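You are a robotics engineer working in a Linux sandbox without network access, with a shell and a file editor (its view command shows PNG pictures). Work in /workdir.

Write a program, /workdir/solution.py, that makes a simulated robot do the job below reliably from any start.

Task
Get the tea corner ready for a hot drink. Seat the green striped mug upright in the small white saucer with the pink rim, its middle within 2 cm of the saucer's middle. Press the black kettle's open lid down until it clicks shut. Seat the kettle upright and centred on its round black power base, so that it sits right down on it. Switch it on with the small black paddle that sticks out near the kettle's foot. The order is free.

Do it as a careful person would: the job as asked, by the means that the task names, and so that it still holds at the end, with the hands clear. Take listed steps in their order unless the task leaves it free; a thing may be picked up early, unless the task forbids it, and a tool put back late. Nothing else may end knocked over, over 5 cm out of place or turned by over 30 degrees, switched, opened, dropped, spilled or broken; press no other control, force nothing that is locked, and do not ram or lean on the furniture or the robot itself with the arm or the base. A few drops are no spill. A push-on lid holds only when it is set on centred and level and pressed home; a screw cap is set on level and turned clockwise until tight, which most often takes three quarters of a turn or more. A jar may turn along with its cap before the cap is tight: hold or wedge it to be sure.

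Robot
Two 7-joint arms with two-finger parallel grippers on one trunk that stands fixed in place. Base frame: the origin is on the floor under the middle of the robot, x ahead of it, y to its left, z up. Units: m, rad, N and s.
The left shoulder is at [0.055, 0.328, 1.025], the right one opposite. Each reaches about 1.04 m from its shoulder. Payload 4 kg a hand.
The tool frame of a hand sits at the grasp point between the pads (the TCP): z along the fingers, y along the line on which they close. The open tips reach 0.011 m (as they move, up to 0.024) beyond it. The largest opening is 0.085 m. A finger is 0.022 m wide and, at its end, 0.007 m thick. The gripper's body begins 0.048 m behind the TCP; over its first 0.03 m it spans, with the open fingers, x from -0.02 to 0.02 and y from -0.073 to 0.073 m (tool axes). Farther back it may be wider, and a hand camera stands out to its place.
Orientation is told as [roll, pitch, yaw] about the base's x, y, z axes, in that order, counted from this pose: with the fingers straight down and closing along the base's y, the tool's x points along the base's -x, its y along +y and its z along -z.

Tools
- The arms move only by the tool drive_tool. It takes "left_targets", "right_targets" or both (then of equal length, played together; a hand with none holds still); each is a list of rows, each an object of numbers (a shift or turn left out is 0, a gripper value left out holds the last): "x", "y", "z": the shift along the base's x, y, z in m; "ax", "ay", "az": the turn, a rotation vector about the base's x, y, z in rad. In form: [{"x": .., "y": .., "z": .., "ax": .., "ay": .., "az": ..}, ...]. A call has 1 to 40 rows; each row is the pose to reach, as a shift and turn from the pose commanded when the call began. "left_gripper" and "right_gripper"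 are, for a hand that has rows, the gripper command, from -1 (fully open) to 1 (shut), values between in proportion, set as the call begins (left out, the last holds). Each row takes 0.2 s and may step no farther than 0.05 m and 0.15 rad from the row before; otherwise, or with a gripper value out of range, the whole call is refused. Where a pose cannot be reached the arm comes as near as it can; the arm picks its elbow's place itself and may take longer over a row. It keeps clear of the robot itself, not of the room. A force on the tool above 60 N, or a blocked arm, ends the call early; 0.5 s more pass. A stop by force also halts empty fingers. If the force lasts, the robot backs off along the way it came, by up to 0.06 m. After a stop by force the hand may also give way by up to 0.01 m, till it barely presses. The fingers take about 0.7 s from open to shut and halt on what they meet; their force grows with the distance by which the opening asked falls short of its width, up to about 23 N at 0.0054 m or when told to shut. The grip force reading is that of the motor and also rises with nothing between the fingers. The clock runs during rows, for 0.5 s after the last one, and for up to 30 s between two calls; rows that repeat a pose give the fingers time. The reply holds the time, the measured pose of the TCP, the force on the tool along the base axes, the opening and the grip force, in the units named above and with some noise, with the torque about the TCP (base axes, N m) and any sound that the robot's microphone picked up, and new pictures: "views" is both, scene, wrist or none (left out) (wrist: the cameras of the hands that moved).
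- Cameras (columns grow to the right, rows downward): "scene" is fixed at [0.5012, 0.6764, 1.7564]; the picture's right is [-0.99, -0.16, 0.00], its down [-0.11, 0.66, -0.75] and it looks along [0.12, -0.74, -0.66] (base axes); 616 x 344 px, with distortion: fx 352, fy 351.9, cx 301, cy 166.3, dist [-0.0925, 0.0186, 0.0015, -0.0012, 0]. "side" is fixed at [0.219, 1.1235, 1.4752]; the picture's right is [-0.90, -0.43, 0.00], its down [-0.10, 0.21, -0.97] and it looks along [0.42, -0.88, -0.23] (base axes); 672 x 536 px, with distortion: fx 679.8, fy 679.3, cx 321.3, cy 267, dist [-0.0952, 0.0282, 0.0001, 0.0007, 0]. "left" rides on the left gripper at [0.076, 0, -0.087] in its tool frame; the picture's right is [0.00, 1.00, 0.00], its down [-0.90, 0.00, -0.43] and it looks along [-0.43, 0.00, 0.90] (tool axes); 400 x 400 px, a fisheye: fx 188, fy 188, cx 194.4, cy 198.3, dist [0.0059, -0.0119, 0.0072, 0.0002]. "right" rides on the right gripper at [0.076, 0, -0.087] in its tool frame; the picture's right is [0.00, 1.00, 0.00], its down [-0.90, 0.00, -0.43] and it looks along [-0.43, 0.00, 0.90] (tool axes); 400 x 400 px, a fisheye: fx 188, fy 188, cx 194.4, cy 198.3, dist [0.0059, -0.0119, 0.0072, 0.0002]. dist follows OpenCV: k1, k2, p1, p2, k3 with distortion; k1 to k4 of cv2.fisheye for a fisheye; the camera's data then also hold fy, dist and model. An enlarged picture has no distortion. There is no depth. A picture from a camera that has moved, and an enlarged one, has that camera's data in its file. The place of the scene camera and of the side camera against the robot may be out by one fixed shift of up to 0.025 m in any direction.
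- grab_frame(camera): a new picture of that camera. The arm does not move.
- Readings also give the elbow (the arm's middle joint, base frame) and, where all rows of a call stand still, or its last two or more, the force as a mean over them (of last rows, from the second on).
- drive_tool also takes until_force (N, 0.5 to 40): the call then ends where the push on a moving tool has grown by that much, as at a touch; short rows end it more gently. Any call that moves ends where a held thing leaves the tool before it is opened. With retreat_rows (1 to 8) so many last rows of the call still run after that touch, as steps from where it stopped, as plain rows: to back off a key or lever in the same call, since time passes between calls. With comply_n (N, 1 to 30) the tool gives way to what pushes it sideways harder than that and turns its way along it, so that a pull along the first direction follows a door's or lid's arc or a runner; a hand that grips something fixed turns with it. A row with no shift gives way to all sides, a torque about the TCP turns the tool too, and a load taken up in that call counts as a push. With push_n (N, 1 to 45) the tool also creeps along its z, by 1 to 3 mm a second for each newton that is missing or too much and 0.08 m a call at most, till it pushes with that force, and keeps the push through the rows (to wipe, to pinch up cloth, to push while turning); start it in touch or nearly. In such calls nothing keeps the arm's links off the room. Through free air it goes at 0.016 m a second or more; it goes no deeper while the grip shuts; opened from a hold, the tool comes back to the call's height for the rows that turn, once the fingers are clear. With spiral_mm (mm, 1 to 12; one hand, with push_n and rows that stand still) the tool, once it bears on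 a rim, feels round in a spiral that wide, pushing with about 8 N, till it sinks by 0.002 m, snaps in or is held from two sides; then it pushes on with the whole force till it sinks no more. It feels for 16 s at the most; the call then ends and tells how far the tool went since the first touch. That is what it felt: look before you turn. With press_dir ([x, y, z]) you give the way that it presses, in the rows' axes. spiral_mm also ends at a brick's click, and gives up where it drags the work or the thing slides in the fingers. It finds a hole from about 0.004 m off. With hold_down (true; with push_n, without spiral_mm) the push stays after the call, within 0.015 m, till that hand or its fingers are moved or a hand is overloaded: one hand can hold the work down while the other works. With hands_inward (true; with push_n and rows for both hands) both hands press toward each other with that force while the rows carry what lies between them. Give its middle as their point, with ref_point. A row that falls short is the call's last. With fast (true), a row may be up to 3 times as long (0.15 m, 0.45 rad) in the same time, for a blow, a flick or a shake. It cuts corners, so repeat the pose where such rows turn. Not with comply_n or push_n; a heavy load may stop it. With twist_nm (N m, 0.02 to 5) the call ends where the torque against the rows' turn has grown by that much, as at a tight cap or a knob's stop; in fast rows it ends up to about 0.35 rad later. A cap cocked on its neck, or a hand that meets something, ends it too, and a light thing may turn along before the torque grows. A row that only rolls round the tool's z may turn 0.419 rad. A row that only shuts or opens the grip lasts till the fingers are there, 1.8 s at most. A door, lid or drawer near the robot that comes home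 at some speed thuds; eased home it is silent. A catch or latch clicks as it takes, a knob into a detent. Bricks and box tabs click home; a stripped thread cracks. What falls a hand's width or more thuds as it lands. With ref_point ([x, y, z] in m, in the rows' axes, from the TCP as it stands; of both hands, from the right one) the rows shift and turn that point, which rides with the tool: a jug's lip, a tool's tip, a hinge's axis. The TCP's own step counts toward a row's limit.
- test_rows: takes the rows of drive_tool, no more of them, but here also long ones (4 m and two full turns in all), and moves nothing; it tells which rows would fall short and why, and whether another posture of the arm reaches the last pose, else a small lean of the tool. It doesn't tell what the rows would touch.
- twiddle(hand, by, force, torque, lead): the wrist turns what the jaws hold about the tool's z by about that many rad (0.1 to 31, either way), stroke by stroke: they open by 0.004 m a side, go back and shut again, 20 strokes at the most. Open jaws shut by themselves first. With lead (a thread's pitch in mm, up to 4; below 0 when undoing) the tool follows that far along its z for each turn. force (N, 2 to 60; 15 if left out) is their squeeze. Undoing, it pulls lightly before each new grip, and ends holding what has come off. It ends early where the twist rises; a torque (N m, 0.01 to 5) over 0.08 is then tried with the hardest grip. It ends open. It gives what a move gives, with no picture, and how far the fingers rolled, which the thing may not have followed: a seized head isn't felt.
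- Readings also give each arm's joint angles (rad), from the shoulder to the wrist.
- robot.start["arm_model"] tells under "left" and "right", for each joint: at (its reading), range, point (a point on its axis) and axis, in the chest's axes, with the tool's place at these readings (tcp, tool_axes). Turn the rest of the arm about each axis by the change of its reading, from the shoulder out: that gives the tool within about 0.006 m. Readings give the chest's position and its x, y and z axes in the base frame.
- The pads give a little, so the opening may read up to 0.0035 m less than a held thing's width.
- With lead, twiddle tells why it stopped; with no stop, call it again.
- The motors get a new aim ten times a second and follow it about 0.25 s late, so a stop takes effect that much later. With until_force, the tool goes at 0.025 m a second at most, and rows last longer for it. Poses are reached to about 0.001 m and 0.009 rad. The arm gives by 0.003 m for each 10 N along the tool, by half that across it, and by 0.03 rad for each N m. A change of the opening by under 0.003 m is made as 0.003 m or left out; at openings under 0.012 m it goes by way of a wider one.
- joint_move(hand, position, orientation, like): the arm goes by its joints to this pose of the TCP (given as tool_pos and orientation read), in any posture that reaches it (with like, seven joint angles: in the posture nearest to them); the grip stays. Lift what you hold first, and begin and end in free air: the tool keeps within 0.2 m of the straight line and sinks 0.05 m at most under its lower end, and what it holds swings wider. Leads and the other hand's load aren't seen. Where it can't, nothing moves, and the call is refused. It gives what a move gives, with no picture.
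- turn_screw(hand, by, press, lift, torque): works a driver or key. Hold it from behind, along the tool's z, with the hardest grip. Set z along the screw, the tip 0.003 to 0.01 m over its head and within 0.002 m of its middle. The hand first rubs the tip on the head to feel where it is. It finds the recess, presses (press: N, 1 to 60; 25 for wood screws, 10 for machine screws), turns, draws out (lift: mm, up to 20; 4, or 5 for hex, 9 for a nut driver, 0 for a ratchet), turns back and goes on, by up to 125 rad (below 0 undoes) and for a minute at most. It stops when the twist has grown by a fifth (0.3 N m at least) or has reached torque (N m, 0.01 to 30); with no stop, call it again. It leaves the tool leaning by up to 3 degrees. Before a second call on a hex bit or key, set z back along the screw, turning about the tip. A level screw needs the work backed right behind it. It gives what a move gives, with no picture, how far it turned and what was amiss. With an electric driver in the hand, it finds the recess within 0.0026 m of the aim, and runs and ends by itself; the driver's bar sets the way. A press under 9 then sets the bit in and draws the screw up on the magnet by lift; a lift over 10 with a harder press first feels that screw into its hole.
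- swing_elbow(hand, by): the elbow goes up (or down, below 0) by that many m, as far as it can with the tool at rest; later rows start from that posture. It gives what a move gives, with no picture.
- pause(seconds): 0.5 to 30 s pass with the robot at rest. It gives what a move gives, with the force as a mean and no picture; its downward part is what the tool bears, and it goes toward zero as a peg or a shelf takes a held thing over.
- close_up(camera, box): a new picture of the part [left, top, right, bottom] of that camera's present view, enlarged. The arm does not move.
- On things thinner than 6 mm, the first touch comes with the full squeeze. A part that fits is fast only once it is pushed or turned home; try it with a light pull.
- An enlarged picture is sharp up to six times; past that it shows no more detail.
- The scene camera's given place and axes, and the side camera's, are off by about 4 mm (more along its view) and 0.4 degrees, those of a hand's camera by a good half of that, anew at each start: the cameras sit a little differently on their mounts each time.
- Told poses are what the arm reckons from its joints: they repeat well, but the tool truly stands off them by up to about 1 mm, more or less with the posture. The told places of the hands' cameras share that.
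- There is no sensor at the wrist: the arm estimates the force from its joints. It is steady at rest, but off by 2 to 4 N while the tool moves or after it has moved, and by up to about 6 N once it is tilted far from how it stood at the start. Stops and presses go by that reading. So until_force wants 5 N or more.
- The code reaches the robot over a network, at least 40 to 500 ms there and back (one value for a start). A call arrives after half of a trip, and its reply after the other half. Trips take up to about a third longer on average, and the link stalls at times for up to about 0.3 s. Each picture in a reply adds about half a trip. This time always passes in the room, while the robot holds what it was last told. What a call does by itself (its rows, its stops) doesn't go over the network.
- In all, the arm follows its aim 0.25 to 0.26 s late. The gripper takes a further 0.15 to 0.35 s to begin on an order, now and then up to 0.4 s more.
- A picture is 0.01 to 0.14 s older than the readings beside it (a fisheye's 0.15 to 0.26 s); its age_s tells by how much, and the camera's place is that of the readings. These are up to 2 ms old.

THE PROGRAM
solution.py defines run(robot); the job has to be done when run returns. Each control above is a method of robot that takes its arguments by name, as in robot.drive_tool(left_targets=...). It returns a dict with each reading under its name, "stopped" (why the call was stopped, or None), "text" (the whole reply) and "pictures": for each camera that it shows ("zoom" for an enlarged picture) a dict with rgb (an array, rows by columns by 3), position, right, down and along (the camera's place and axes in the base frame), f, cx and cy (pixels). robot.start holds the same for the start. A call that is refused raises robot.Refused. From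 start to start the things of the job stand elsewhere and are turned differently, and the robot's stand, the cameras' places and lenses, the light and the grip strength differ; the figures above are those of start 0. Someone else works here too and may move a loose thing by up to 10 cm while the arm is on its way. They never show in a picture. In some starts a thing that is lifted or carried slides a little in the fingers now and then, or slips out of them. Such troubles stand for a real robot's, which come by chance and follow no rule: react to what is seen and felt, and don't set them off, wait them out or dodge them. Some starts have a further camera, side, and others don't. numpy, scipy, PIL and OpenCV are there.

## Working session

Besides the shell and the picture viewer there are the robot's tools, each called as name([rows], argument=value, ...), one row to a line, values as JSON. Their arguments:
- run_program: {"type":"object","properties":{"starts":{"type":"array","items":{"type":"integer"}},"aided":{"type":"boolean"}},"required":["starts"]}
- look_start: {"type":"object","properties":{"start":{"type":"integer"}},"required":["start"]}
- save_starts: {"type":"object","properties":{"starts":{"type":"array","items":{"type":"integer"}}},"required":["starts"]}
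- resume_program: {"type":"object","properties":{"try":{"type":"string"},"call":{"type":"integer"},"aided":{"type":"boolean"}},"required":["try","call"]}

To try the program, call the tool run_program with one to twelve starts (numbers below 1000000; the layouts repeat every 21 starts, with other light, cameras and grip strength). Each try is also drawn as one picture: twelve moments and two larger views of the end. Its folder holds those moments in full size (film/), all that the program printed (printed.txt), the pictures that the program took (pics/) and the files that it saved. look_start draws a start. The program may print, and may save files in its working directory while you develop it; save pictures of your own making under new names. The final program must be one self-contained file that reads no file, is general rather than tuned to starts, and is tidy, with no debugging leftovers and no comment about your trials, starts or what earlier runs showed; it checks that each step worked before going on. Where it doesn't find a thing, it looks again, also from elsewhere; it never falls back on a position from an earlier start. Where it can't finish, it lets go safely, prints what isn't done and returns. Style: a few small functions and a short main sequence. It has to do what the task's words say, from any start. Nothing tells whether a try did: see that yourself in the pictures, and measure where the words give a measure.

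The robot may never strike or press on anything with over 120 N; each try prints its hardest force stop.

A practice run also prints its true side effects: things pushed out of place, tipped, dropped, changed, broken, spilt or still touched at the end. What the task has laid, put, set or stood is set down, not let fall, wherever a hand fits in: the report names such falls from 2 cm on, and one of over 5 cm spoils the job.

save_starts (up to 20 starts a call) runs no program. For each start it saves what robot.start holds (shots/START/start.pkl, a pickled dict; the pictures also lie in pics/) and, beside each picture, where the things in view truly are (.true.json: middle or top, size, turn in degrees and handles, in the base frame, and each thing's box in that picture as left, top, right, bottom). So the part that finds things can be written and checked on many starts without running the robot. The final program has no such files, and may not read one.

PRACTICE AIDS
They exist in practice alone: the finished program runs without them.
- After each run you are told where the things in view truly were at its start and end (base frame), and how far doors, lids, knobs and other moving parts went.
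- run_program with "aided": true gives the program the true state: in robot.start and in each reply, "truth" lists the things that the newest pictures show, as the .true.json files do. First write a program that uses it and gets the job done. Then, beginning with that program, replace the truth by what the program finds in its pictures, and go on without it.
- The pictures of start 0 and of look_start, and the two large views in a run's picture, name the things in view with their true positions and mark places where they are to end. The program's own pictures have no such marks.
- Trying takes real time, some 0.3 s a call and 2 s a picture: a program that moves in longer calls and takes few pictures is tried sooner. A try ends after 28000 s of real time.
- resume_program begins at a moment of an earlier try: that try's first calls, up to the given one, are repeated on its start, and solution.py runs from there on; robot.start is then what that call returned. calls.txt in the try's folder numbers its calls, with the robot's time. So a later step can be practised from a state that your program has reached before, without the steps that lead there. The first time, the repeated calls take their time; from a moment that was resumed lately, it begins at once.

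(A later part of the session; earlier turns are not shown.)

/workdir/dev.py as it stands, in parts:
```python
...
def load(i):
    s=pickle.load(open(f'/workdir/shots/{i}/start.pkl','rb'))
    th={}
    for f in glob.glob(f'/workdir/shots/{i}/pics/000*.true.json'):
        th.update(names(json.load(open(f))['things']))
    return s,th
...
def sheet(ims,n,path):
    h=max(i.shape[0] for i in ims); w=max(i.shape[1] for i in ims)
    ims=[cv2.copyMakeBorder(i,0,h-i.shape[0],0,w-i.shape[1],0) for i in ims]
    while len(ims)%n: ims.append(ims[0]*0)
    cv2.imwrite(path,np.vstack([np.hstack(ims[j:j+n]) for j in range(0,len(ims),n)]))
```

```bash
cd /workdir; d=$(ls -d runs/* | tail -1); cut -c1-260 $d/printed.txt; ls $d/pics | grep png | tr '\n' ' '
```

```text
flip t 3.7 [ 0.3735 -0.3361  1.1285] F [ 0.4 -1.  -1. ] T [0.03 0.05 0.02] gap 0.0852 q [ 0.66 -0.02  0.68  1.61  0.01  1.55  0.05] None []  K[0.657, -0.063, 1.047] yaw 170.0 tilt 0 ft [0.945, 1.15] lid 81.9 sw -0.0
[[-0.73502409  0.65612129  0.17101007]
 [ 0.24294538  0.01938242  0.96984631]
 [ 0.63302222  0.75440651 -0.17364818]]
a pre t 9.9 [ 0.5584 -0.1054  1.0748] F [1.9 0.8 0.3] T [-0.18  0.05  0.19] gap 0.0852 q [ 2.21 -1.4   1.46  1.83  0.26  0.53  2.01] None []  K[0.657, -0.063, 1.047] yaw 170.0 tilt 0 ft [0.945, 1.15] lid 81.9 sw -0.0
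at t 13.2 [ 0.5673 -0.0476  1.0654] F [ 1.7 -0.8  0.4] T [-0.2   0.09  0.24] gap 0.0852 q [ 2.34 -1.39  1.51  1.83  0.29  0.41  1.98] None []  K[0.657, -0.063, 1.047] yaw 170.0 tilt 0 ft [0.945, 1.15] lid 81.9 sw -0.0
shut t 16.5 [ 0.5667 -0.0479  1.0646] F [ 0.6 -1.4  0.4] T [-0.19  0.76  0.01] gap 0.0608 q [ 2.34 -1.38  1.51  1.82  0.28  0.42  1.97] stopped in row 7 (right hand): the held thing left the tool; the commanded pose is now the measured one ['stopped in row 7 (
lift t 18.0 [ 0.5676 -0.048   1.0778] F [ 2.5  0.  -0.6] T [-0.19  0.17 -0.05] gap 0.0672 q [ 2.34 -1.37  1.49  1.81  0.28  0.43  1.96] stopped in row 4 (right hand): the held thing left the tool; the commanded pose is now the measured one ['stopped in row 4 (
lift t 20.8 [ 0.5678 -0.0477  1.0912] F [  2.5  -0.1 -13.2] T [0.15 1.46 0.27] gap 0.0592 q [ 2.34 -1.34  1.48  1.8   0.27  0.44  1.94] None []  K[0.653, -0.063, 1.059] yaw 168.0 tilt 2 ft [0.952, 1.165] lid 82.0 sw 0.0
lift t 22.4 [ 0.5673 -0.0475  1.104 ] F [  2.   -0.1 -13.6] T [0.13 1.42 0.15] gap 0.0592 q [ 2.34 -1.32  1.46  1.78  0.26  0.46  1.92] None []  K[0.652, -0.063, 1.072] yaw 168.0 tilt 2 ft [0.965, 1.178] lid 82.0 sw 0.0
hold t 26.1 [ 0.5673 -0.0475  1.1039] F [  2.1  -0.2 -13.8] T [0.16 1.42 0.14] gap 0.0592 q [ 2.34 -1.32  1.46  1.78  0.26  0.46  1.92] None []  K[0.652, -0.063, 1.071] yaw 168.0 tilt 2 ft [0.965, 1.178] lid 82.0 sw 0.0
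hold t 27.2 [ 0.5673 -0.0475  1.1039] F [  2.1  -0.3 -13.8] T [0.13 1.43 0.16] gap 0.0592 q [ 2.34 -1.32  1.46  1.78  0.26  0.46  1.92] None []  K[0.652, -0.063, 1.071] yaw 168.0 tilt 2 ft [0.965, 1.178] lid 82.0 sw 0.0
down t 31.5 [ 0.566  -0.0472  1.0666] F [ 1.7 -1.8  0.1] T [0.01 0.88 0.31] gap 0.0576 q [ 2.34 -1.39  1.5   1.81  0.3   0.43  1.94] stopped in row 10 (right hand): the held thing left the tool; the commanded pose is now the measured one ['stopped in row 10 (r
open t 34.6 [ 0.5672 -0.0477  1.0649] F [ 1.8 -1.5  0.4] T [-0.05 -0.06  0.38] gap 0.0852 q [ 2.34 -1.39  1.5   1.81  0.3   0.43  1.94] None []  K[0.653, -0.066, 1.047] yaw 166.0 tilt 0 ft [0.945, 1.15] lid 82.0 sw 0.0
out t 36.5 [ 0.5555 -0.1144  1.0774] F [ 0.4 -1.5  0.2] T [-0.21 -0.01 -0.01] gap 0.0852 q [ 2.19 -1.42  1.43  1.83  0.31  0.56  1.97] None []  K[0.653, -0.066, 1.047] yaw 166.0 tilt 0 ft [0.945, 1.15] lid 82.0 sw 0.0
[[-0.64447532  0.60444678  0.46829013]
 [ 0.52697228 -0.09264537  0.84481776]
 [ 0.55403229  0.79124012 -0.25881905]]
b pre t 37.8 [ 0.5372 -0.095   1.0799] F [ 1.1 -1.   0.7] T [-0.2   0.17  0.16] gap 0.0852 q [ 2.13 -1.03  1.56  2.18  0.29 -0.04  1.77] None []  K[0.653, -0.066, 1.047] yaw 166.0 tilt 0 ft [0.945, 1.15] lid 82.0 sw 0.0
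at t 41.0 [ 0.5655 -0.0439  1.0656] F [ 2.7 -0.9  0.7] T [-0.1   0.15  0.27] gap 0.0852 q [ 2.32 -1.01  1.69  2.12  0.29 -0.16  1.76] None []  K[0.652, -0.065, 1.048] yaw 165.0 tilt 0 ft [0.945, 1.15] lid 81.9 sw 0.0
shut t 44.6 [ 0.5631 -0.0436  1.0646] F [-1.5 -0.3  0.6] T [0.34 1.17 0.15] gap 0.0684 q [ 2.32 -1.02  1.68  2.11  0.28 -0.13  1.74] None []  K[0.649, -0.063, 1.049] yaw 163.0 tilt 2 ft [0.943, 1.155] lid 81.9 sw 0.0
lift t 46.8 [ 0.5658 -0.0436  1.0778] F [ 0.7 -1.  -6.3] T [0.32 0.82 0.05] gap 0.0704 q [ 2.31 -1.    1.66  2.1   0.27 -0.13  1.73] None []  K[0.649, -0.07, 1.05] yaw 161.0 tilt 3 ft [0.943, 1.157] lid 81.9 sw 0.0
lift t 49.0 [ 0.5658 -0.0432  1.0854] F [  2.4  -0.6 -11.3] T [-0.01  1.45  0.2 ] gap 0.0656 q [ 2.31 -0.98  1.64  2.07  0.24 -0.06  1.69] stopped in row 4 (right hand): the held thing left the tool; the commanded pose is now the measured one ['stopped in row 
lift t 50.5 [ 0.5664 -0.043   1.0979] F [  2.4  -0.1 -13.3] T [0.28 1.57 0.14] gap 0.0656 q [ 2.3  -0.96  1.61  2.05  0.23 -0.02  1.67] None []  K[0.649, -0.064, 1.064] yaw 164.0 tilt 4 ft [0.956, 1.171] lid 81.8 sw 0.0
hold t 54.3 [ 0.5662 -0.0428  1.0978] F [  2.1   0.1 -13.3] T [0.27 1.53 0.09] gap 0.0656 q [ 2.3  -0.96  1.61  2.05  0.23 -0.02  1.67] None []  K[0.649, -0.064, 1.064] yaw 164.0 tilt 4 ft [0.956, 1.171] lid 81.8 sw 0.0
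hold t 55.4 [ 0.5662 -0.0428  1.0978] F [  2.2   0.  -13.3] T [0.27 1.54 0.09] gap 0.0656 q [ 2.3  -0.96  1.61  2.05  0.23 -0.02  1.67] None []  K[0.649, -0.064, 1.064] yaw 164.0 tilt 4 ft [0.956, 1.171] lid 81.8 sw 0.0
down t 58.8 [ 0.5633 -0.0437  1.0748] F [-3.7 -1.2  8. ] T [-0.06  1.16  0.03] gap 0.0652 q [ 2.31 -1.01  1.66  2.1   0.28 -0.1   1.71] None []  K[0.647, -0.068, 1.049] yaw 163.0 tilt 2 ft [0.942, 1.155] lid 81.9 sw 0.0
open t 62.0 [ 0.5637 -0.0439  1.0739] F [ 2.  -0.9 -1.9] T [-0.46  0.41  0.25] gap 0.0848 q [ 2.31 -1.02  1.66  2.1   0.28 -0.1   1.7 ] None []  K[0.648, -0.071, 1.047] yaw 162.0 tilt 0 ft [0.945, 1.15] lid 81.8 sw 0.0
out t 63.3 [ 0.533  -0.1043  1.0779] F [0.1 0.  0.5] T [-0.29  0.16  0.05] gap 0.0852 q [ 2.1  -1.02  1.56  2.2   0.35 -0.04  1.74] None []  K[0.647, -0.071, 1.047] yaw 162.0 tilt 0 ft [0.945, 1.15] lid 81.8 sw 0.0
[[-0.49335378  0.69270551  0.52608091]
 [ 0.53860532 -0.23163059  0.81009356]
 [ 0.6830127   0.6830127  -0.25881905]]
c pre t 65.1 [ 0.5306 -0.0921  1.081 ] F [ 1.2 -0.2  0.6] T [-0.15  0.1  -0.01] gap 0.0852 q [ 2.13 -0.96  1.58  2.26  0.21 -0.19  1.6 ] None []  K[0.647, -0.071, 1.047] yaw 162.0 tilt 0 ft [0.945, 1.15] lid 81.8 sw 0.0
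at t 68.3 [ 0.5621 -0.0429  1.0645] F [ 1.2 -1.4  0.7] T [-0.07  0.24  0.06] gap 0.0852 q [ 2.34 -0.95  1.72  2.18  0.2  -0.28  1.6 ] None []  K[0.647, -0.071, 1.047] yaw 162.0 tilt 0 ft [0.945, 1.15] lid 81.8 sw 0.0
shut t 71.2 [ 0.5604 -0.0424  1.064 ] F [-2.  -1.7  1.6] T [0.26 1.13 0.11] gap 0.0508 q [ 2.34 -0.96  1.71  2.17  0.19 -0.26  1.59] None []  K[0.644, -0.069, 1.049] yaw 161.0 tilt 2 ft [0.942, 1.156] lid 82.0 sw 0.0
lift t 72.8 [ 0.5618 -0.0438  1.0762] F [  1.5   0.  -12.2] T [0.33 1.57 0.01] gap 0.05 q [ 2.32 -0.92  1.69  2.16  0.18 -0.25  1.58] None []  K[0.642, -0.079, 1.063] yaw 155.0 tilt 5 ft [0.951, 1.175] lid 82.0 sw -0.0
lift t 74.3 [ 0.5617 -0.0437  1.0896] F [  1.3  -0.7 -13.4] T [0.37 1.56 0.11] gap 0.05 q [ 2.31 -0.9   1.67  2.15  0.18 -0.22  1.56] None []  K[0.643, -0.077, 1.078] yaw 156.0 tilt 5 ft [0.965, 1.191] lid 82.0 sw 0.0
lift t 75.9 [ 0.5614 -0.0436  1.1026] F [  1.4   0.2 -13.7] T [0.39 1.42 0.08] gap 0.05 q [ 2.29 -0.87  1.64  2.14  0.17 -0.19  1.55] None []  K[0.642, -0.077, 1.091] yaw 156.0 tilt 5 ft [0.977, 1.204] lid 82.0 sw 0.0
hold t 79.6 [ 0.5616 -0.0431  1.1027] F [  1.3   0.2 -13.9] T [0.48 1.4  0.07] gap 0.05 q [ 2.3  -0.87  1.64  2.13  0.17 -0.19  1.55] None []  K[0.643, -0.077, 1.091] yaw 156.0 tilt 5 ft [0.978, 1.204] lid 82.0 sw -0.0
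hold t 80.7 [ 0.5616 -0.0431  1.1027] F [  1.4   0.1 -13.8] T [0.46 1.42 0.11] gap 0.05 q [ 2.3  -0.87  1.64  2.13  0.17 -0.19  1.55] None []  K[0.643, -0.077, 1.091] yaw 156.0 tilt 5 ft [0.978, 1.204] lid 82.0 sw -0.0
down t 84.3 [ 0.5621 -0.0431  1.065 ] F [  1.7   0.6 -13. ] T [0.41 1.53 0.05] gap 0.05 q [ 2.34 -0.96  1.7   2.18  0.12 -0.28  1.68] None []  K[0.643, -0.077, 1.053] yaw 156.0 tilt 5 ft [0.94, 1.167] lid 81.9 sw -0.0
open t 86.9 [ 0.5619 -0.0426  1.0662] F [2.3 1.  0.8] T [-0.34  0.26  0.01] gap 0.0852 q [ 2.34 -0.95  1.71  2.18  0.17 -0.28  1.63] None []  K[0.642, -0.081, 1.047] yaw 153.0 tilt 0 ft [0.945, 1.15] lid 82.0 sw 0.0
out t 88.0 [ 0.5249 -0.0999  1.0828] F [ 2.8 -1.4 -0.1] T [-0.08  0.24  0.31] gap 0.0852 q [ 2.09 -0.95  1.56  2.27  0.2  -0.17  1.61] None []  K[0.642, -0.081, 1.047] yaw 153.0 tilt 0 ft [0.945, 1.15] lid 82.0 sw 0.0
000_left.png 000_right.png 000_scene.png 000_side.png 004_right.png 004_scene.png 005_right.png 005_scene.png 006_right.png 006_scene.png 007_scene.png 008_scene.png 009_scene.png 011_right.png 011_scene.png 012_zoom.png 013_scene.png 014_scene.png 016_right.png 016_scene.png 017_right.png 017_scene.png 018_right.png 018_scene.png 019_scene.png 020_scene.png 021_scene.png 023_right.png 023_scene.png 024_zoom.png 025_scene.png 026_scene.png 028_right.png 028_scene.png 029_right.png 029_scene.png 030_right.png 030_scene.png 031_scene.png 032_scene.png 033_scene.png 035_right.png 035_scene.png 036_zoom.png 037_scene.png 038_scene.png 
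```

```bash
cd /workdir; python3 -c "
from dev import *
d='runs/005_start0/pics/'
g=lambda n,s=1:cv2.resize(np.clip(255*(cv2.imread(d+n+'.png')/255.)**.6,0,255).astype('uint8'),None,fx=s,fy=s,interpolation=cv2.INTER_CUBIC)
sheet([g('012_zoom'),g('024_zoom'),g('036_zoom'),g('004_right',1.4),g('005_right',1.4),g('011_right',1.4)],3,'v/a.png')
"; cat runs/005_start0/calls.txt | head -8 | cut -c1-200
```

```text
1 3.7 s drive_tool
2 8.7 s drive_tool
3 9.9 s drive_tool
4 13.2 s drive_tool
5 16.5 s drive_tool
6 18.0 s drive_tool
7 20.8 s drive_tool
8 22.4 s drive_tool
```

View /workdir/v/a.png

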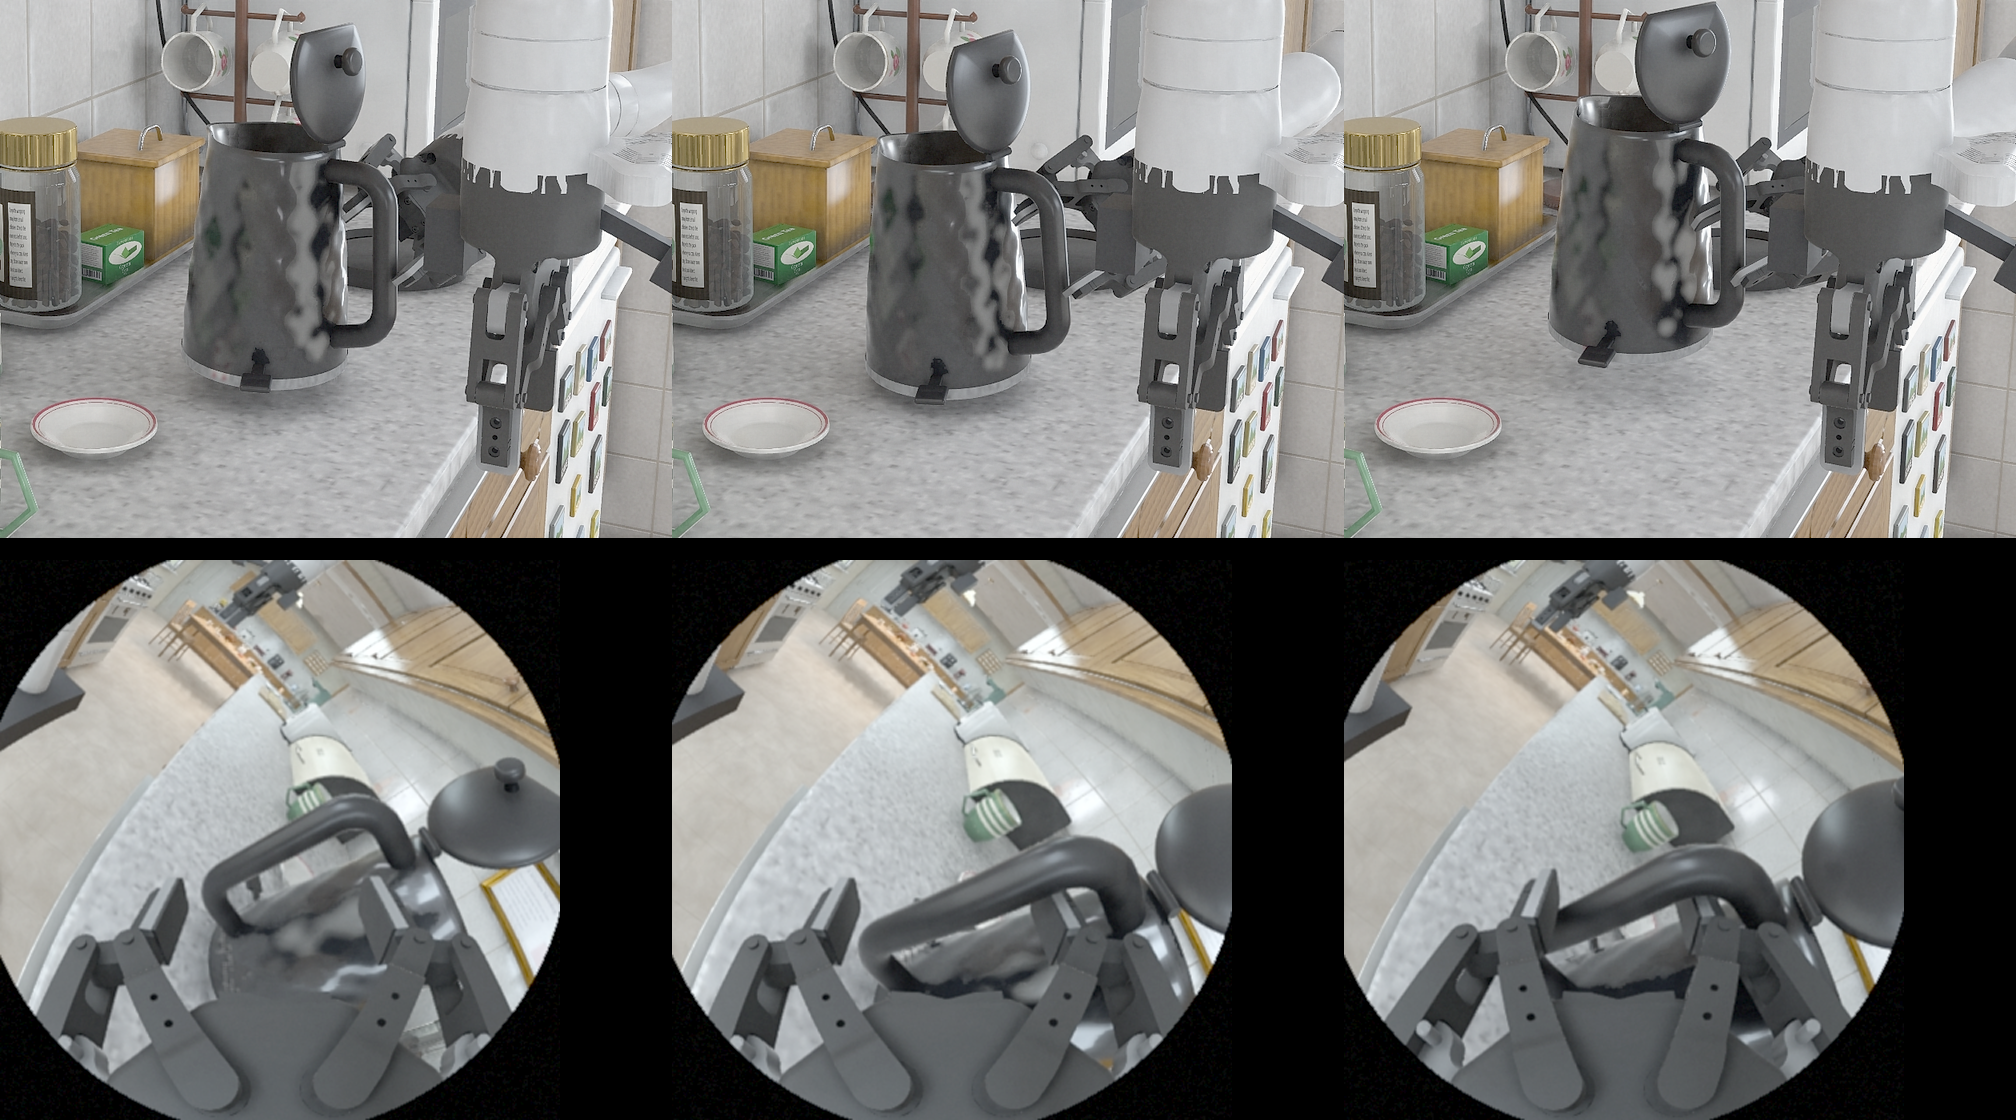

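```bash
cd /workdir; cat > t4.py <<'E'
from dev import *
acc={}
for i in range(21):
    s,th=load(i); k=th['kettle']; c=np.array(k['centre']); a=np.radians(k['yaw'])
    R=np.array([[np.cos(a),-np.sin(a),0],[np.sin(a),np.cos(a),0],[0,0,1]])
    for n,X in dict(handle=k['handles'][0],lp=th['kettle lid']['pivot'],lh=th['kettle lid']['handles'][0],lc=th['kettle lid']['centre'],sp=th['kettle switch']['pivot'],sh=th['kettle switch']['handles'][0],sc=th['kettle switch']['centre']).items():
        acc.setdefault(n,[]).append(R.T@(np.array(X)-[c[0],c[1],.945]))
    acc.setdefault('sax',[]).append(R.T@th['kettle switch']['axis'])
    if i==15: print(s['text'])
for n,v in acc.items(): print(n,np.mean(v,0).round(4),np.std(v,0).round(4))
E
python3 t4.py
```

```text
t: 0.0
left_tool_pos: [0.3123, 0.5576, 1.1294]
left_orientation: [0.0, -0.002, 0.002]
left_ft_force: [0.0, 0.0, 0.0]
left_ft_torque: [0.0, 0.0, 0.0]
left_finger_gap: 0.0852
left_grasp_force: 0.1
left_joint angles: [-0.833, 0.065, -0.101, 1.525, 0.005, 1.552, -2.412]
left_elbow: [0.074, 0.3529, 1.4451]
right_tool_pos: [0.374, -0.3354, 1.1293]
right_orientation: [0.0, -0.002, 0.0]
right_ft_force: [0.0, 0.0, 0.0]
right_ft_torque: [0.0, 0.0, 0.0]
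right_finger_gap: 0.0852
right_grasp_force: 0.0
right_joint angles: [1.82, -0.483, 1.223, 1.621, 0.456, 1.684, 2.56]
right_elbow: [0.1161, -0.5119, 1.4]
chest position: [0.0001, -0.0001, 1.0247]
chest axes: [[1.0, 0.0, 0.0], [0.0, 1.0, 0.0], [0.0, 0.0, 1.0]]
handle [8.71e-02 1.00e-04 1.19e-01] [0.0002 0.0005 0.    ]
lp [0.0302 0.     0.209 ] [0.0002 0.0003 0.    ]
lh [4.32e-02 1.00e-04 2.83e-01] [0.0002 0.0003 0.    ]
lc [0.0223 0.0005 0.264 ] [0.0004 0.0004 0.    ]
sp [ 0.0049 -0.0591  0.022 ] [0.0005 0.0004 0.    ]
sh [ 0.0269 -0.0974  0.026 ] [0.0006 0.0004 0.    ]
sc [ 0.0244 -0.093   0.022 ] [0.0006 0.0003 0.    ]
sax [0.8683 0.497  0.    ] [0.003  0.0047 0.    ]
```

```bash
cd /workdir; cat > aid1.py <<'E'
import pickle
import numpy as np
from scipy.spatial.transform import Rotation as Rot
rad=np.radians
UP=np.array([0,0,1.]); DOWN_POSE=np.diag([-1.,1,-1]); TOP=.945
LOG=[]
def unit(a): return np.array([np.cos(a),np.sin(a),0.])
def turn(v): return Rot.from_rotvec(v).as_matrix()
def wrap(a): return (a+np.pi)%(2*np.pi)-np.pi
def heading(v): return np.arctan2(v[1],v[0])
def facing(az,tilt):
    z=unit(az)*np.cos(tilt)-UP*np.sin(tilt); x=unit(az)*np.sin(tilt)+UP*np.cos(tilt)
    return np.c_[x,np.cross(z,x),z]
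def project(p,X):
    d=np.asarray(X,float)-p['position']
    x,y,z=d@p['right'],d@p['down'],d@p['along']
    r=np.hypot(x,y)+1e-12; t=np.arctan2(r,z); s=t/r
    return np.stack([p['cx']+p['f']*x*s,p['cy']+p['f']*y*s],-1)
class Hand:
    def __init__(s,robot,side):
        s.robot=robot; s.side=side; s.model=robot.start['arm_model'][side]; s.read(robot.start)
        s.shoulder=np.array(s.model['point'][1])+robot.start['chest position']
    def read(s,r):
        s.r=r; g=lambda k:np.array(r[f'{s.side}_{k}'])
        s.pos=g('tool_pos'); s.rot=Rot.from_euler('xyz',g('orientation')).as_matrix()@DOWN_POSE
        s.force=g('ft_force'); s.torque=g('ft_torque'); s.gap=float(g('finger_gap')); s.q=g('joint angles'); s.elbow=g('elbow')
        return r
    def rows(s,poses,step=.04,spin=.12):
        out=[]; p,R=s.pos,s.rot
        for P,Q in poses:
            Q=R if Q is None else Q
            w=Rot.from_matrix(Q@R.T).as_rotvec()
            n=int(max(1,np.ceil(np.linalg.norm(P-p)/step),np.ceil(np.linalg.norm(w)/spin)))
            for t in np.arange(1,n+1)/n:
                d=p+(P-p)*t-s.pos; v=Rot.from_matrix(turn(w*t)@R@s.rot.T).as_rotvec()
                out.append(dict(zip(('x','y','z','ax','ay','az'),map(float,(*d,*v)))))
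            p,R=P,Q
        return out
    def go(s,poses,grip=None,step=.04,spin=.12,tag='',**kw):
        rows=s.rows(poses,step,spin)
        while len(rows)>40: step*=1.1; spin=min(spin*1.1,.145); rows=s.rows(poses,step,spin)
        kw[s.side+'_targets']=rows
        if grip is not None: kw[s.side+'_gripper']=grip
        s.read(s.robot.drive_tool(**kw)); s.log(tag,'miss %.4f'%np.linalg.norm(s.pos-poses[-1][0]))
    def grip(s,g,n=5,**kw):
        s.read(s.robot.drive_tool(**{s.side+'_targets':[{'x':0.}]*n,s.side+'_gripper':g},**kw)); s.log('grip')
    def log(s,tag,ex=''):
        r=s.r
        other=[l for l in r['text'].split('\n') if not l.startswith(('left_','right_','chest','t:','right joints','left joints'))]
        print(s.side[0],tag,r['t'],s.pos,'F',s.force,'gap',s.gap,'q',s.q.round(1),'E',s.elbow.round(2),ex,other or '')
    def look(s,tag,centre=None,radius=None):
        r=s.robot.grab_frame(camera=s.side); p=r['pictures'][s.side]
        T=dict(TRUTH); TRUTH.update({t['name']+('_top' if 'top' in t else ''):t for t in r['truth']})
        pics=[p]
        if centre is not None:
            uv=project(p,centre); h=p['f']*np.arcsin(min(.8,radius/np.linalg.norm(centre-p['position'])))
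            box=np.clip(np.r_[uv-h,uv+h],0,399).astype(int).tolist()
            pics.append(s.robot.close_up(camera=s.side,box=box)['pictures']['zoom'])
        LOG.append(dict(tag=tag,side=s.side,pics=pics,truth=dict(TRUTH),pos=s.pos,rot=s.rot,gap=s.gap))
TRUTH={}
def kettle():
    k=TRUTH['kettle']
    A=[[.029,0,.1025],[.116,0,.119]]; B=[k['centre'],k['handles'][0]]
    if k['tilt']<1:
        R=turn(UP*rad(k['yaw'])); return np.array(k['centre'])-R@A[0],R
    A=np.array(A+[[.0592,0,.209],[.0339,-.0591,.022]]); B=np.array(B+[TRUTH['kettle lid']['pivot'],TRUTH['kettle switch']['pivot']])
    R=Rot.align_vectors(B-B.mean(0),A-A.mean(0))[0].as_matrix()
    return B.mean(0)-R@A.mean(0),R
def krep(tag):
    c,R=kettle(); print('   K',tag,c.round(4),'yaw %.1f'%np.degrees(heading(R[:,0])),'lean(u,v)',np.degrees(R[2,:2]).round(1),'lid',TRUTH['kettle lid']['now'],'sw',TRUTH['kettle switch']['now'],'off',(c-base()).round(4))
def base(): return np.array(TRUTH['kettle base_top']['top'])
def mug():
    m=TRUTH['green mug']; a=rad(m['yaw']); return np.array(m['centre'])-.0205*unit(a)-.0475*UP,a
def saucer(): return np.array(TRUTH['rose saucer']['centre'])-.01*UP
def toward(h,P,az,spread):
    return az+np.clip(wrap(heading(P-h.shoulder)-az),-spread,spread)
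def run(robot):
    try: main(robot)
    finally: pickle.dump(LOG,open('log.pkl','wb'))
def main(robot):
    TRUTH.update({t['name']+('_top' if 'top' in t else ''):t for t in robot.start['truth']})
    L,H=Hand(robot,'left'),Hand(robot,'right')
    rest={}
    for h,y in ((L,.26),(H,-.26)):
        ax=np.array(h.model['axis'][6])*-np.sign(h.q[6])
        h.go([(h.pos,turn(ax*a)@h.rot) for a in (1.57,3.1)],spin=.4,tag='flip')
        rest[h]=(np.array([.32,y,1.22]),facing(-np.sign(y)*rad(12),rad(45)))
        h.go([rest[h]],tag='survey'); h.look('survey')
    # lid
    c,K=kettle(); yaw=heading(K[:,0]); P=lambda u,v,z:c+K@[u,v,z]
    R=facing(toward(H,c,yaw+np.pi,rad(55)),rad(45))
    H.go([(H.pos+.08*UP,None),(P(.17,0,.33),R)],grip=1,tag='lidpre'); H.look('lidpre',P(.03,0,.16),.2)
    c,K=kettle()
    tip=.024*R[:,2]-.011*R[:,0]
    def lid(a,along=.0715,off=.03):
        a=rad(a); return P(.0592-along*np.cos(a)+off*np.sin(a),0,.209+along*np.sin(a)+off*np.cos(a))-tip
    H.go([(lid(82,off=.055),R)],tag='lid0')
    H.go([(lid(a),R) for a in (82,65,45,25,12)],step=.008,until_force=15,tag='lid1')
    H.go([(lid(12),R),(lid(12)-.03*UP,R)],step=.003,until_force=30,tag='press')
    H.go([(H.pos+.04*UP,R),(P(.17,0,.33),R)],tag='up'); H.look('lidpost',P(.03,0,.16),.2); krep('lid')
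    # wedge
    c,K=kettle(); yaw=heading(K[:,0]); G=P(.119,0,.125)
    side=1 if wrap(yaw-heading(H.shoulder-G))<0 else -1
    R=facing(yaw-side*np.pi/2,rad(12))@turn([0,0,-side*rad(90-48)])
    print('side',side)
    S=G-.1*R[:,2]
    H.go([(np.r_[S[:2],c[2]+.28],R),(S,R)],grip=-1,tag='wpre'); H.look('wpre',P(.05,0,.11),.16); L.look('wpreL'); krep('wpre')
    c,K=kettle(); G=P(.119,0,.125)
    H.go([(G-.04*R[:,2],R),(G,R)],step=.01,until_force=10,tag='in')
    H.grip(1,7); H.look('shut'); krep('shut')
    H.go([(H.pos+.04*UP,None)],step=.005,tag='lift'); H.look('lift'); L.look('liftL'); krep('lift')
    def carry(foot,goal,**kw):
        c,K=kettle(); D=turn(UP*goal)@K.T
        n=max(1,int(abs(wrap(goal-heading(K[:,0])))/.3)+1); w=Rot.from_matrix(D).as_rotvec()
        H.go([(c+(foot-c)*t+turn(w*t)@(H.pos-c),turn(w*t)@H.rot) for t in np.arange(1,n+1)/n],**kw)
    goal=rad(160 if side>0 else 230)
    b=base(); carry(b+.022*UP,goal,step=.02,spin=.06,tag='carry')
    az=rad(115)
    L.go([(b+.30*unit(az)+.22*UP,facing(az+np.pi,rad(25)))],tag='obs')
    L.look('hover',b+.09*UP,.2); H.look('hoverH'); krep('hover')
    b=base(); carry(b+.012*UP,goal,step=.005,spin=.03,tag='carry2')
    L.look('hover2',b+.09*UP,.2); H.look('hover2H'); krep('hover2')
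    b=base(); carry(b+.010*UP,goal,step=.005,spin=.03,tag='carry3')
    H.go([(H.pos-.025*UP,None)],step=.002,until_force=10,tag='down'); L.look('down'); krep('down')
    H.grip(-1,6); L.look('open'); krep('open')
    S=H.pos-.1*H.rot[:,2]
    H.go([(S,None)],step=.02,tag='out'); L.look('seated',b+.09*UP,.2); H.look('seatedH'); krep('seated')
    L.go([rest[L]],tag='rest')
    # switch
    c,K=kettle(); yaw=heading(K[:,0]); pd=yaw-rad(60); S1=c+.108*unit(pd)+.026*UP
    R=facing(toward(H,S1,pd+np.pi,rad(45)),rad(50)); tip=.024*R[:,2]-.011*R[:,0]
    A=S1-tip+.02*UP; B=A-.1*R[:,2]
    H.go([(np.r_[H.pos[:2],c[2]+.28],None),(np.r_[B[:2],c[2]+.28],R),(B,R)],grip=1,tag='spre'); H.look('spre',P(.03,-.04,.08),.15)
    H.go([(A,R)],step=.02,tag='sA'); H.look('sA',S1,.05)
    H.go([(A-.04*UP,R)],step=.002,until_force=10,tag='spress'); H.look('sdown'); krep('sdown')
    H.go([(A,R)],step=.02,tag='sA'); H.look('sA2',S1,.05)
    H.go([(B,R)],tag='sB'); H.look('spost',P(.03,-.04,.08),.15); krep('spost')
    H.go([(B-.05*R[:,2]+.1*UP,R),rest[H]],tag='rest')
    # mug
    L.look('survey2'); H.look('survey2')
    m,a=mug(); R=facing(toward(L,m,a+np.pi,rad(35)),rad(50)); G=m+.068*UP
    L.go([(G-.11*R[:,2],R)],tag='mpre'); L.look('mpre',m+.05*UP,.1)
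    m,a=mug(); G=m+.068*UP
    L.go([(G-.06*R[:,2],R),(G,R)],step=.01,until_force=8,tag='min'); L.grip(1,6)
    L.go([(L.pos+.035*UP,None)],step=.01,tag='mlift'); L.look('mlift'); print(TRUTH['green mug'])
    s=saucer(); m,a=mug(); off=L.pos-m
    d=(s-m)*[1,1,0]; d/=np.linalg.norm(d)
    L.go([(s-.11*d+off+.035*UP,None)],step=.025,tag='mnear'); L.look('mnear',s+.02*UP,.1)
    s=saucer(); m,a=mug(); off=L.pos-m
    L.go([(s+off+.035*UP-.004*unit(a),None)],step=.02,tag='mover'); L.look('mover'); H.look('moverH',s+.05*UP,.12)
    L.go([(L.pos-.045*UP,None)],step=.003,until_force=6,tag='mdown'); L.look('mdown'); print(TRUTH['green mug'])
    L.grip(-1,5); L.go([(L.pos-.11*L.rot[:,2],None)],step=.02,tag='mout'); L.look('mpost',s+.05*UP,.1)
    print(TRUTH['green mug'],TRUTH['rose saucer'],mug()[0]-saucer())
    L.go([rest[L]],tag='rest'); L.look('end'); H.look('end')
E
cp aid1.py solution.py
```

```text
(no output)
```

run_program(starts=[0], aided=true)

```text
start 0: the program ran to its end; ended at 125 s after 84 calls; force stops 0; side effects: none; picture: runs/006_start0/film.png
truly, at the start (base frame, m): green mug middle [0.757, 0.305, 0.993], turned 180.0 degrees; rose saucer middle [0.761, 0.11, 0.955], turned 78.0 degrees; kettle lid middle [0.634, -0.06, 1.209], turned to 81.9 degrees (shut 0.0, open 82.0); kettle middle [0.657, -0.063, 1.047], turned 170.0 degrees; kettle base top [0.682, -0.449, 0.962], turned 103.0 degrees; kettle switch middle [0.648, 0.033, 0.967], turned to -0.0 degrees (shut 0.0, open 14.0); kettle base middle [0.682, -0.449, 0.956], turned 173.0 degrees
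truly, at the end (base frame, m): green mug middle [0.744, 0.11, 1.0], turned 178.0 degrees; rose saucer middle [0.761, 0.11, 0.955], turned 77.0 degrees; kettle lid middle [0.68, -0.45, 1.17], turned to -0.0 degrees (shut 0.0, open 82.0); kettle middle [0.656, -0.441, 1.063], turned 160.0 degrees; kettle base top [0.682, -0.449, 0.962], turned 103.0 degrees; kettle switch middle [0.664, -0.346, 0.974], turned to 14.0 degrees (shut 0.0, open 14.0)
truly, parts that move: kettle lid turns from 0 (shut) to 82 (open) degrees: 81.9 at the start, -0 to 81.9 on the way, -0 at the end; kettle switch turns from 0 (shut) to 14 (open) degrees: -0 at the start, -0 to 14 on the way, 14 at the end; pull-out table slides from 0 (shut) to 340 (open) mm: 0 at the start, 0 to 0 on the way, 0 at the end; egg cup drawer slides from 0 (shut) to 350 (open) mm: 0 at the start, 0 to 0 on the way, 0 at the end; odds drawer slides from 0 (shut) to 350 (open) mm: 0 at the start, 0 to 0 on the way, 0 at the end; tea box lid turns from 0 (shut) to 92 (open) degrees: -0 at the start, -0 to -0 on the way, -0 at the end; bread bin lid turns from 0 (shut) to 78 (open) degrees: -0 at the start, -0 to -0 on the way, -0 at the end
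.3] E [ 0.16 -0.31  1.43] miss 0.0002 
   K spost [ 0.6833 -0.4509  0.9605] yaw 160.0 lean(u,v) [0. 0.] lid -0.0 sw 14.0 off [ 0.0013 -0.0019 -0.0015]
r rest 92.4 [ 0.32   -0.26    1.2197] F [0.9 0.  0.4] gap 0.0 q [ 0.5 -0.6  0.   2.   0.3  1.1 -0.3] E [-0.16 -0.46  1.36] miss 0.0003 
l mpre 97.5 [0.7059 0.3082 1.0989] F [ 0.2  1.8 -2.6] gap 0.0852 q [-0.5  0.5 -0.9  1.5  0.7  0.7 -0.5] E [0.22 0.43 1.4 ] miss 0.0017 
l min 103.8 [0.7783 0.3045 1.0137] F [2.1 1.2 0.7] gap 0.0852 q [-0.4  0.7 -0.7  1.4  0.9  0.6 -0.6] E [0.3  0.43 1.35] miss 0.0010 
l grip 106.3 [0.7782 0.3046 1.0137] F [2.1 1.4 0.9] gap 0.0756 q [-0.3  0.7 -0.7  1.4  0.9  0.6 -0.6] E [0.3  0.43 1.35]  
l mlift 107.7 [0.7783 0.3049 1.0482] F [ 1.1  2.7 -3.4] gap 0.0756 q [-0.4  0.7 -0.8  1.3  0.8  0.7 -0.6] E [0.3  0.43 1.36] miss 0.0006 
{'name': 'green mug', 'centre': [0.758, 0.305, 1.027], 'size': [0.117, 0.076, 0.095], 'yaw': 180.0, 'tilt': 0, 'foot_top_z': [0.98, 1.075], 'handles': [[0.71, 0.305, 1.037]]}
l mnear 110.2 [0.7712 0.2191 1.0479] F [ 1.1  1.5 -3.2] gap 0.0756 q [-0.2  0.7 -0.7  1.3  0.9  0.7 -0.7] E [0.31 0.38 1.36] miss 0.0010 
l mover 112.7 [0.7638 0.1094 1.0493] F [ 0.4  2.2 -3.5] gap 0.0752 q [ 0.1  0.7 -0.6  1.2  0.9  0.9 -0.9] E [0.33 0.31 1.35] miss 0.0010 
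l mdown 116.0 [0.7643 0.1091 1.0285] F [ 0.5  3.4 -0.4] gap 0.0752 q [ 0.1  0.7 -0.6  1.2  1.   0.8 -0.9] E [0.33 0.31 1.34] miss 0.0242 ["stopped in row 10 (left hand): the force on the tool changed by as much as was asked; the commanded pose now lies on the row's line, as far along as the tool got"]
{'name': 'green mug', 'centre': [0.744, 0.11, 1.0], 'size': [0.117, 0.076, 0.095], 'yaw': 178.0, 'tilt': 1, 'foot_top_z': [0.951, 1.048], 'handles': [[0.696, 0.112, 1.008]]}
l grip 118.4 [0.7643 0.1091 1.0285] F [ 1.   3.3 -0.2] gap 0.0848 q [ 0.1  0.7 -0.6  1.2  1.   0.8 -0.9] E [0.33 0.31 1.34]  
l mout 120.4 [0.6937 0.1121 1.1124] F [ 0.7  1.1 -0.7] gap 0.0848 q [ 0.1  0.5 -0.7  1.3  0.8  0.9 -0.9] E [0.26 0.32 1.39] miss 0.0010 
{'name': 'green mug', 'centre': [0.744, 0.11, 1.0], 'size': [0.117, 0.076, 0.095], 'yaw': 178.0, 'tilt': 1, 'foot_top_z': [0.951, 1.048], 'handles': [[0.696, 0.112, 1.008]]} {'name': 'rose saucer', 'centre': [0.761, 0.11, 0.955], 'size': [0.106, 0.101, 0.02], 'yaw': 77.0, 'tilt': 0, 'foot_top_z': [0.945, 0.965]} [ 0.00348751 -0.00071544  0.0075    ]
l rest 124.0 [0.3196 0.2588 1.2207] F [ 1.   3.  -1.2] gap 0.0848 q [-0.  -0.7 -0.1  2.  -0.2  1.1  0.2] E [-0.2   0.32  1.36] miss 0.0014
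```

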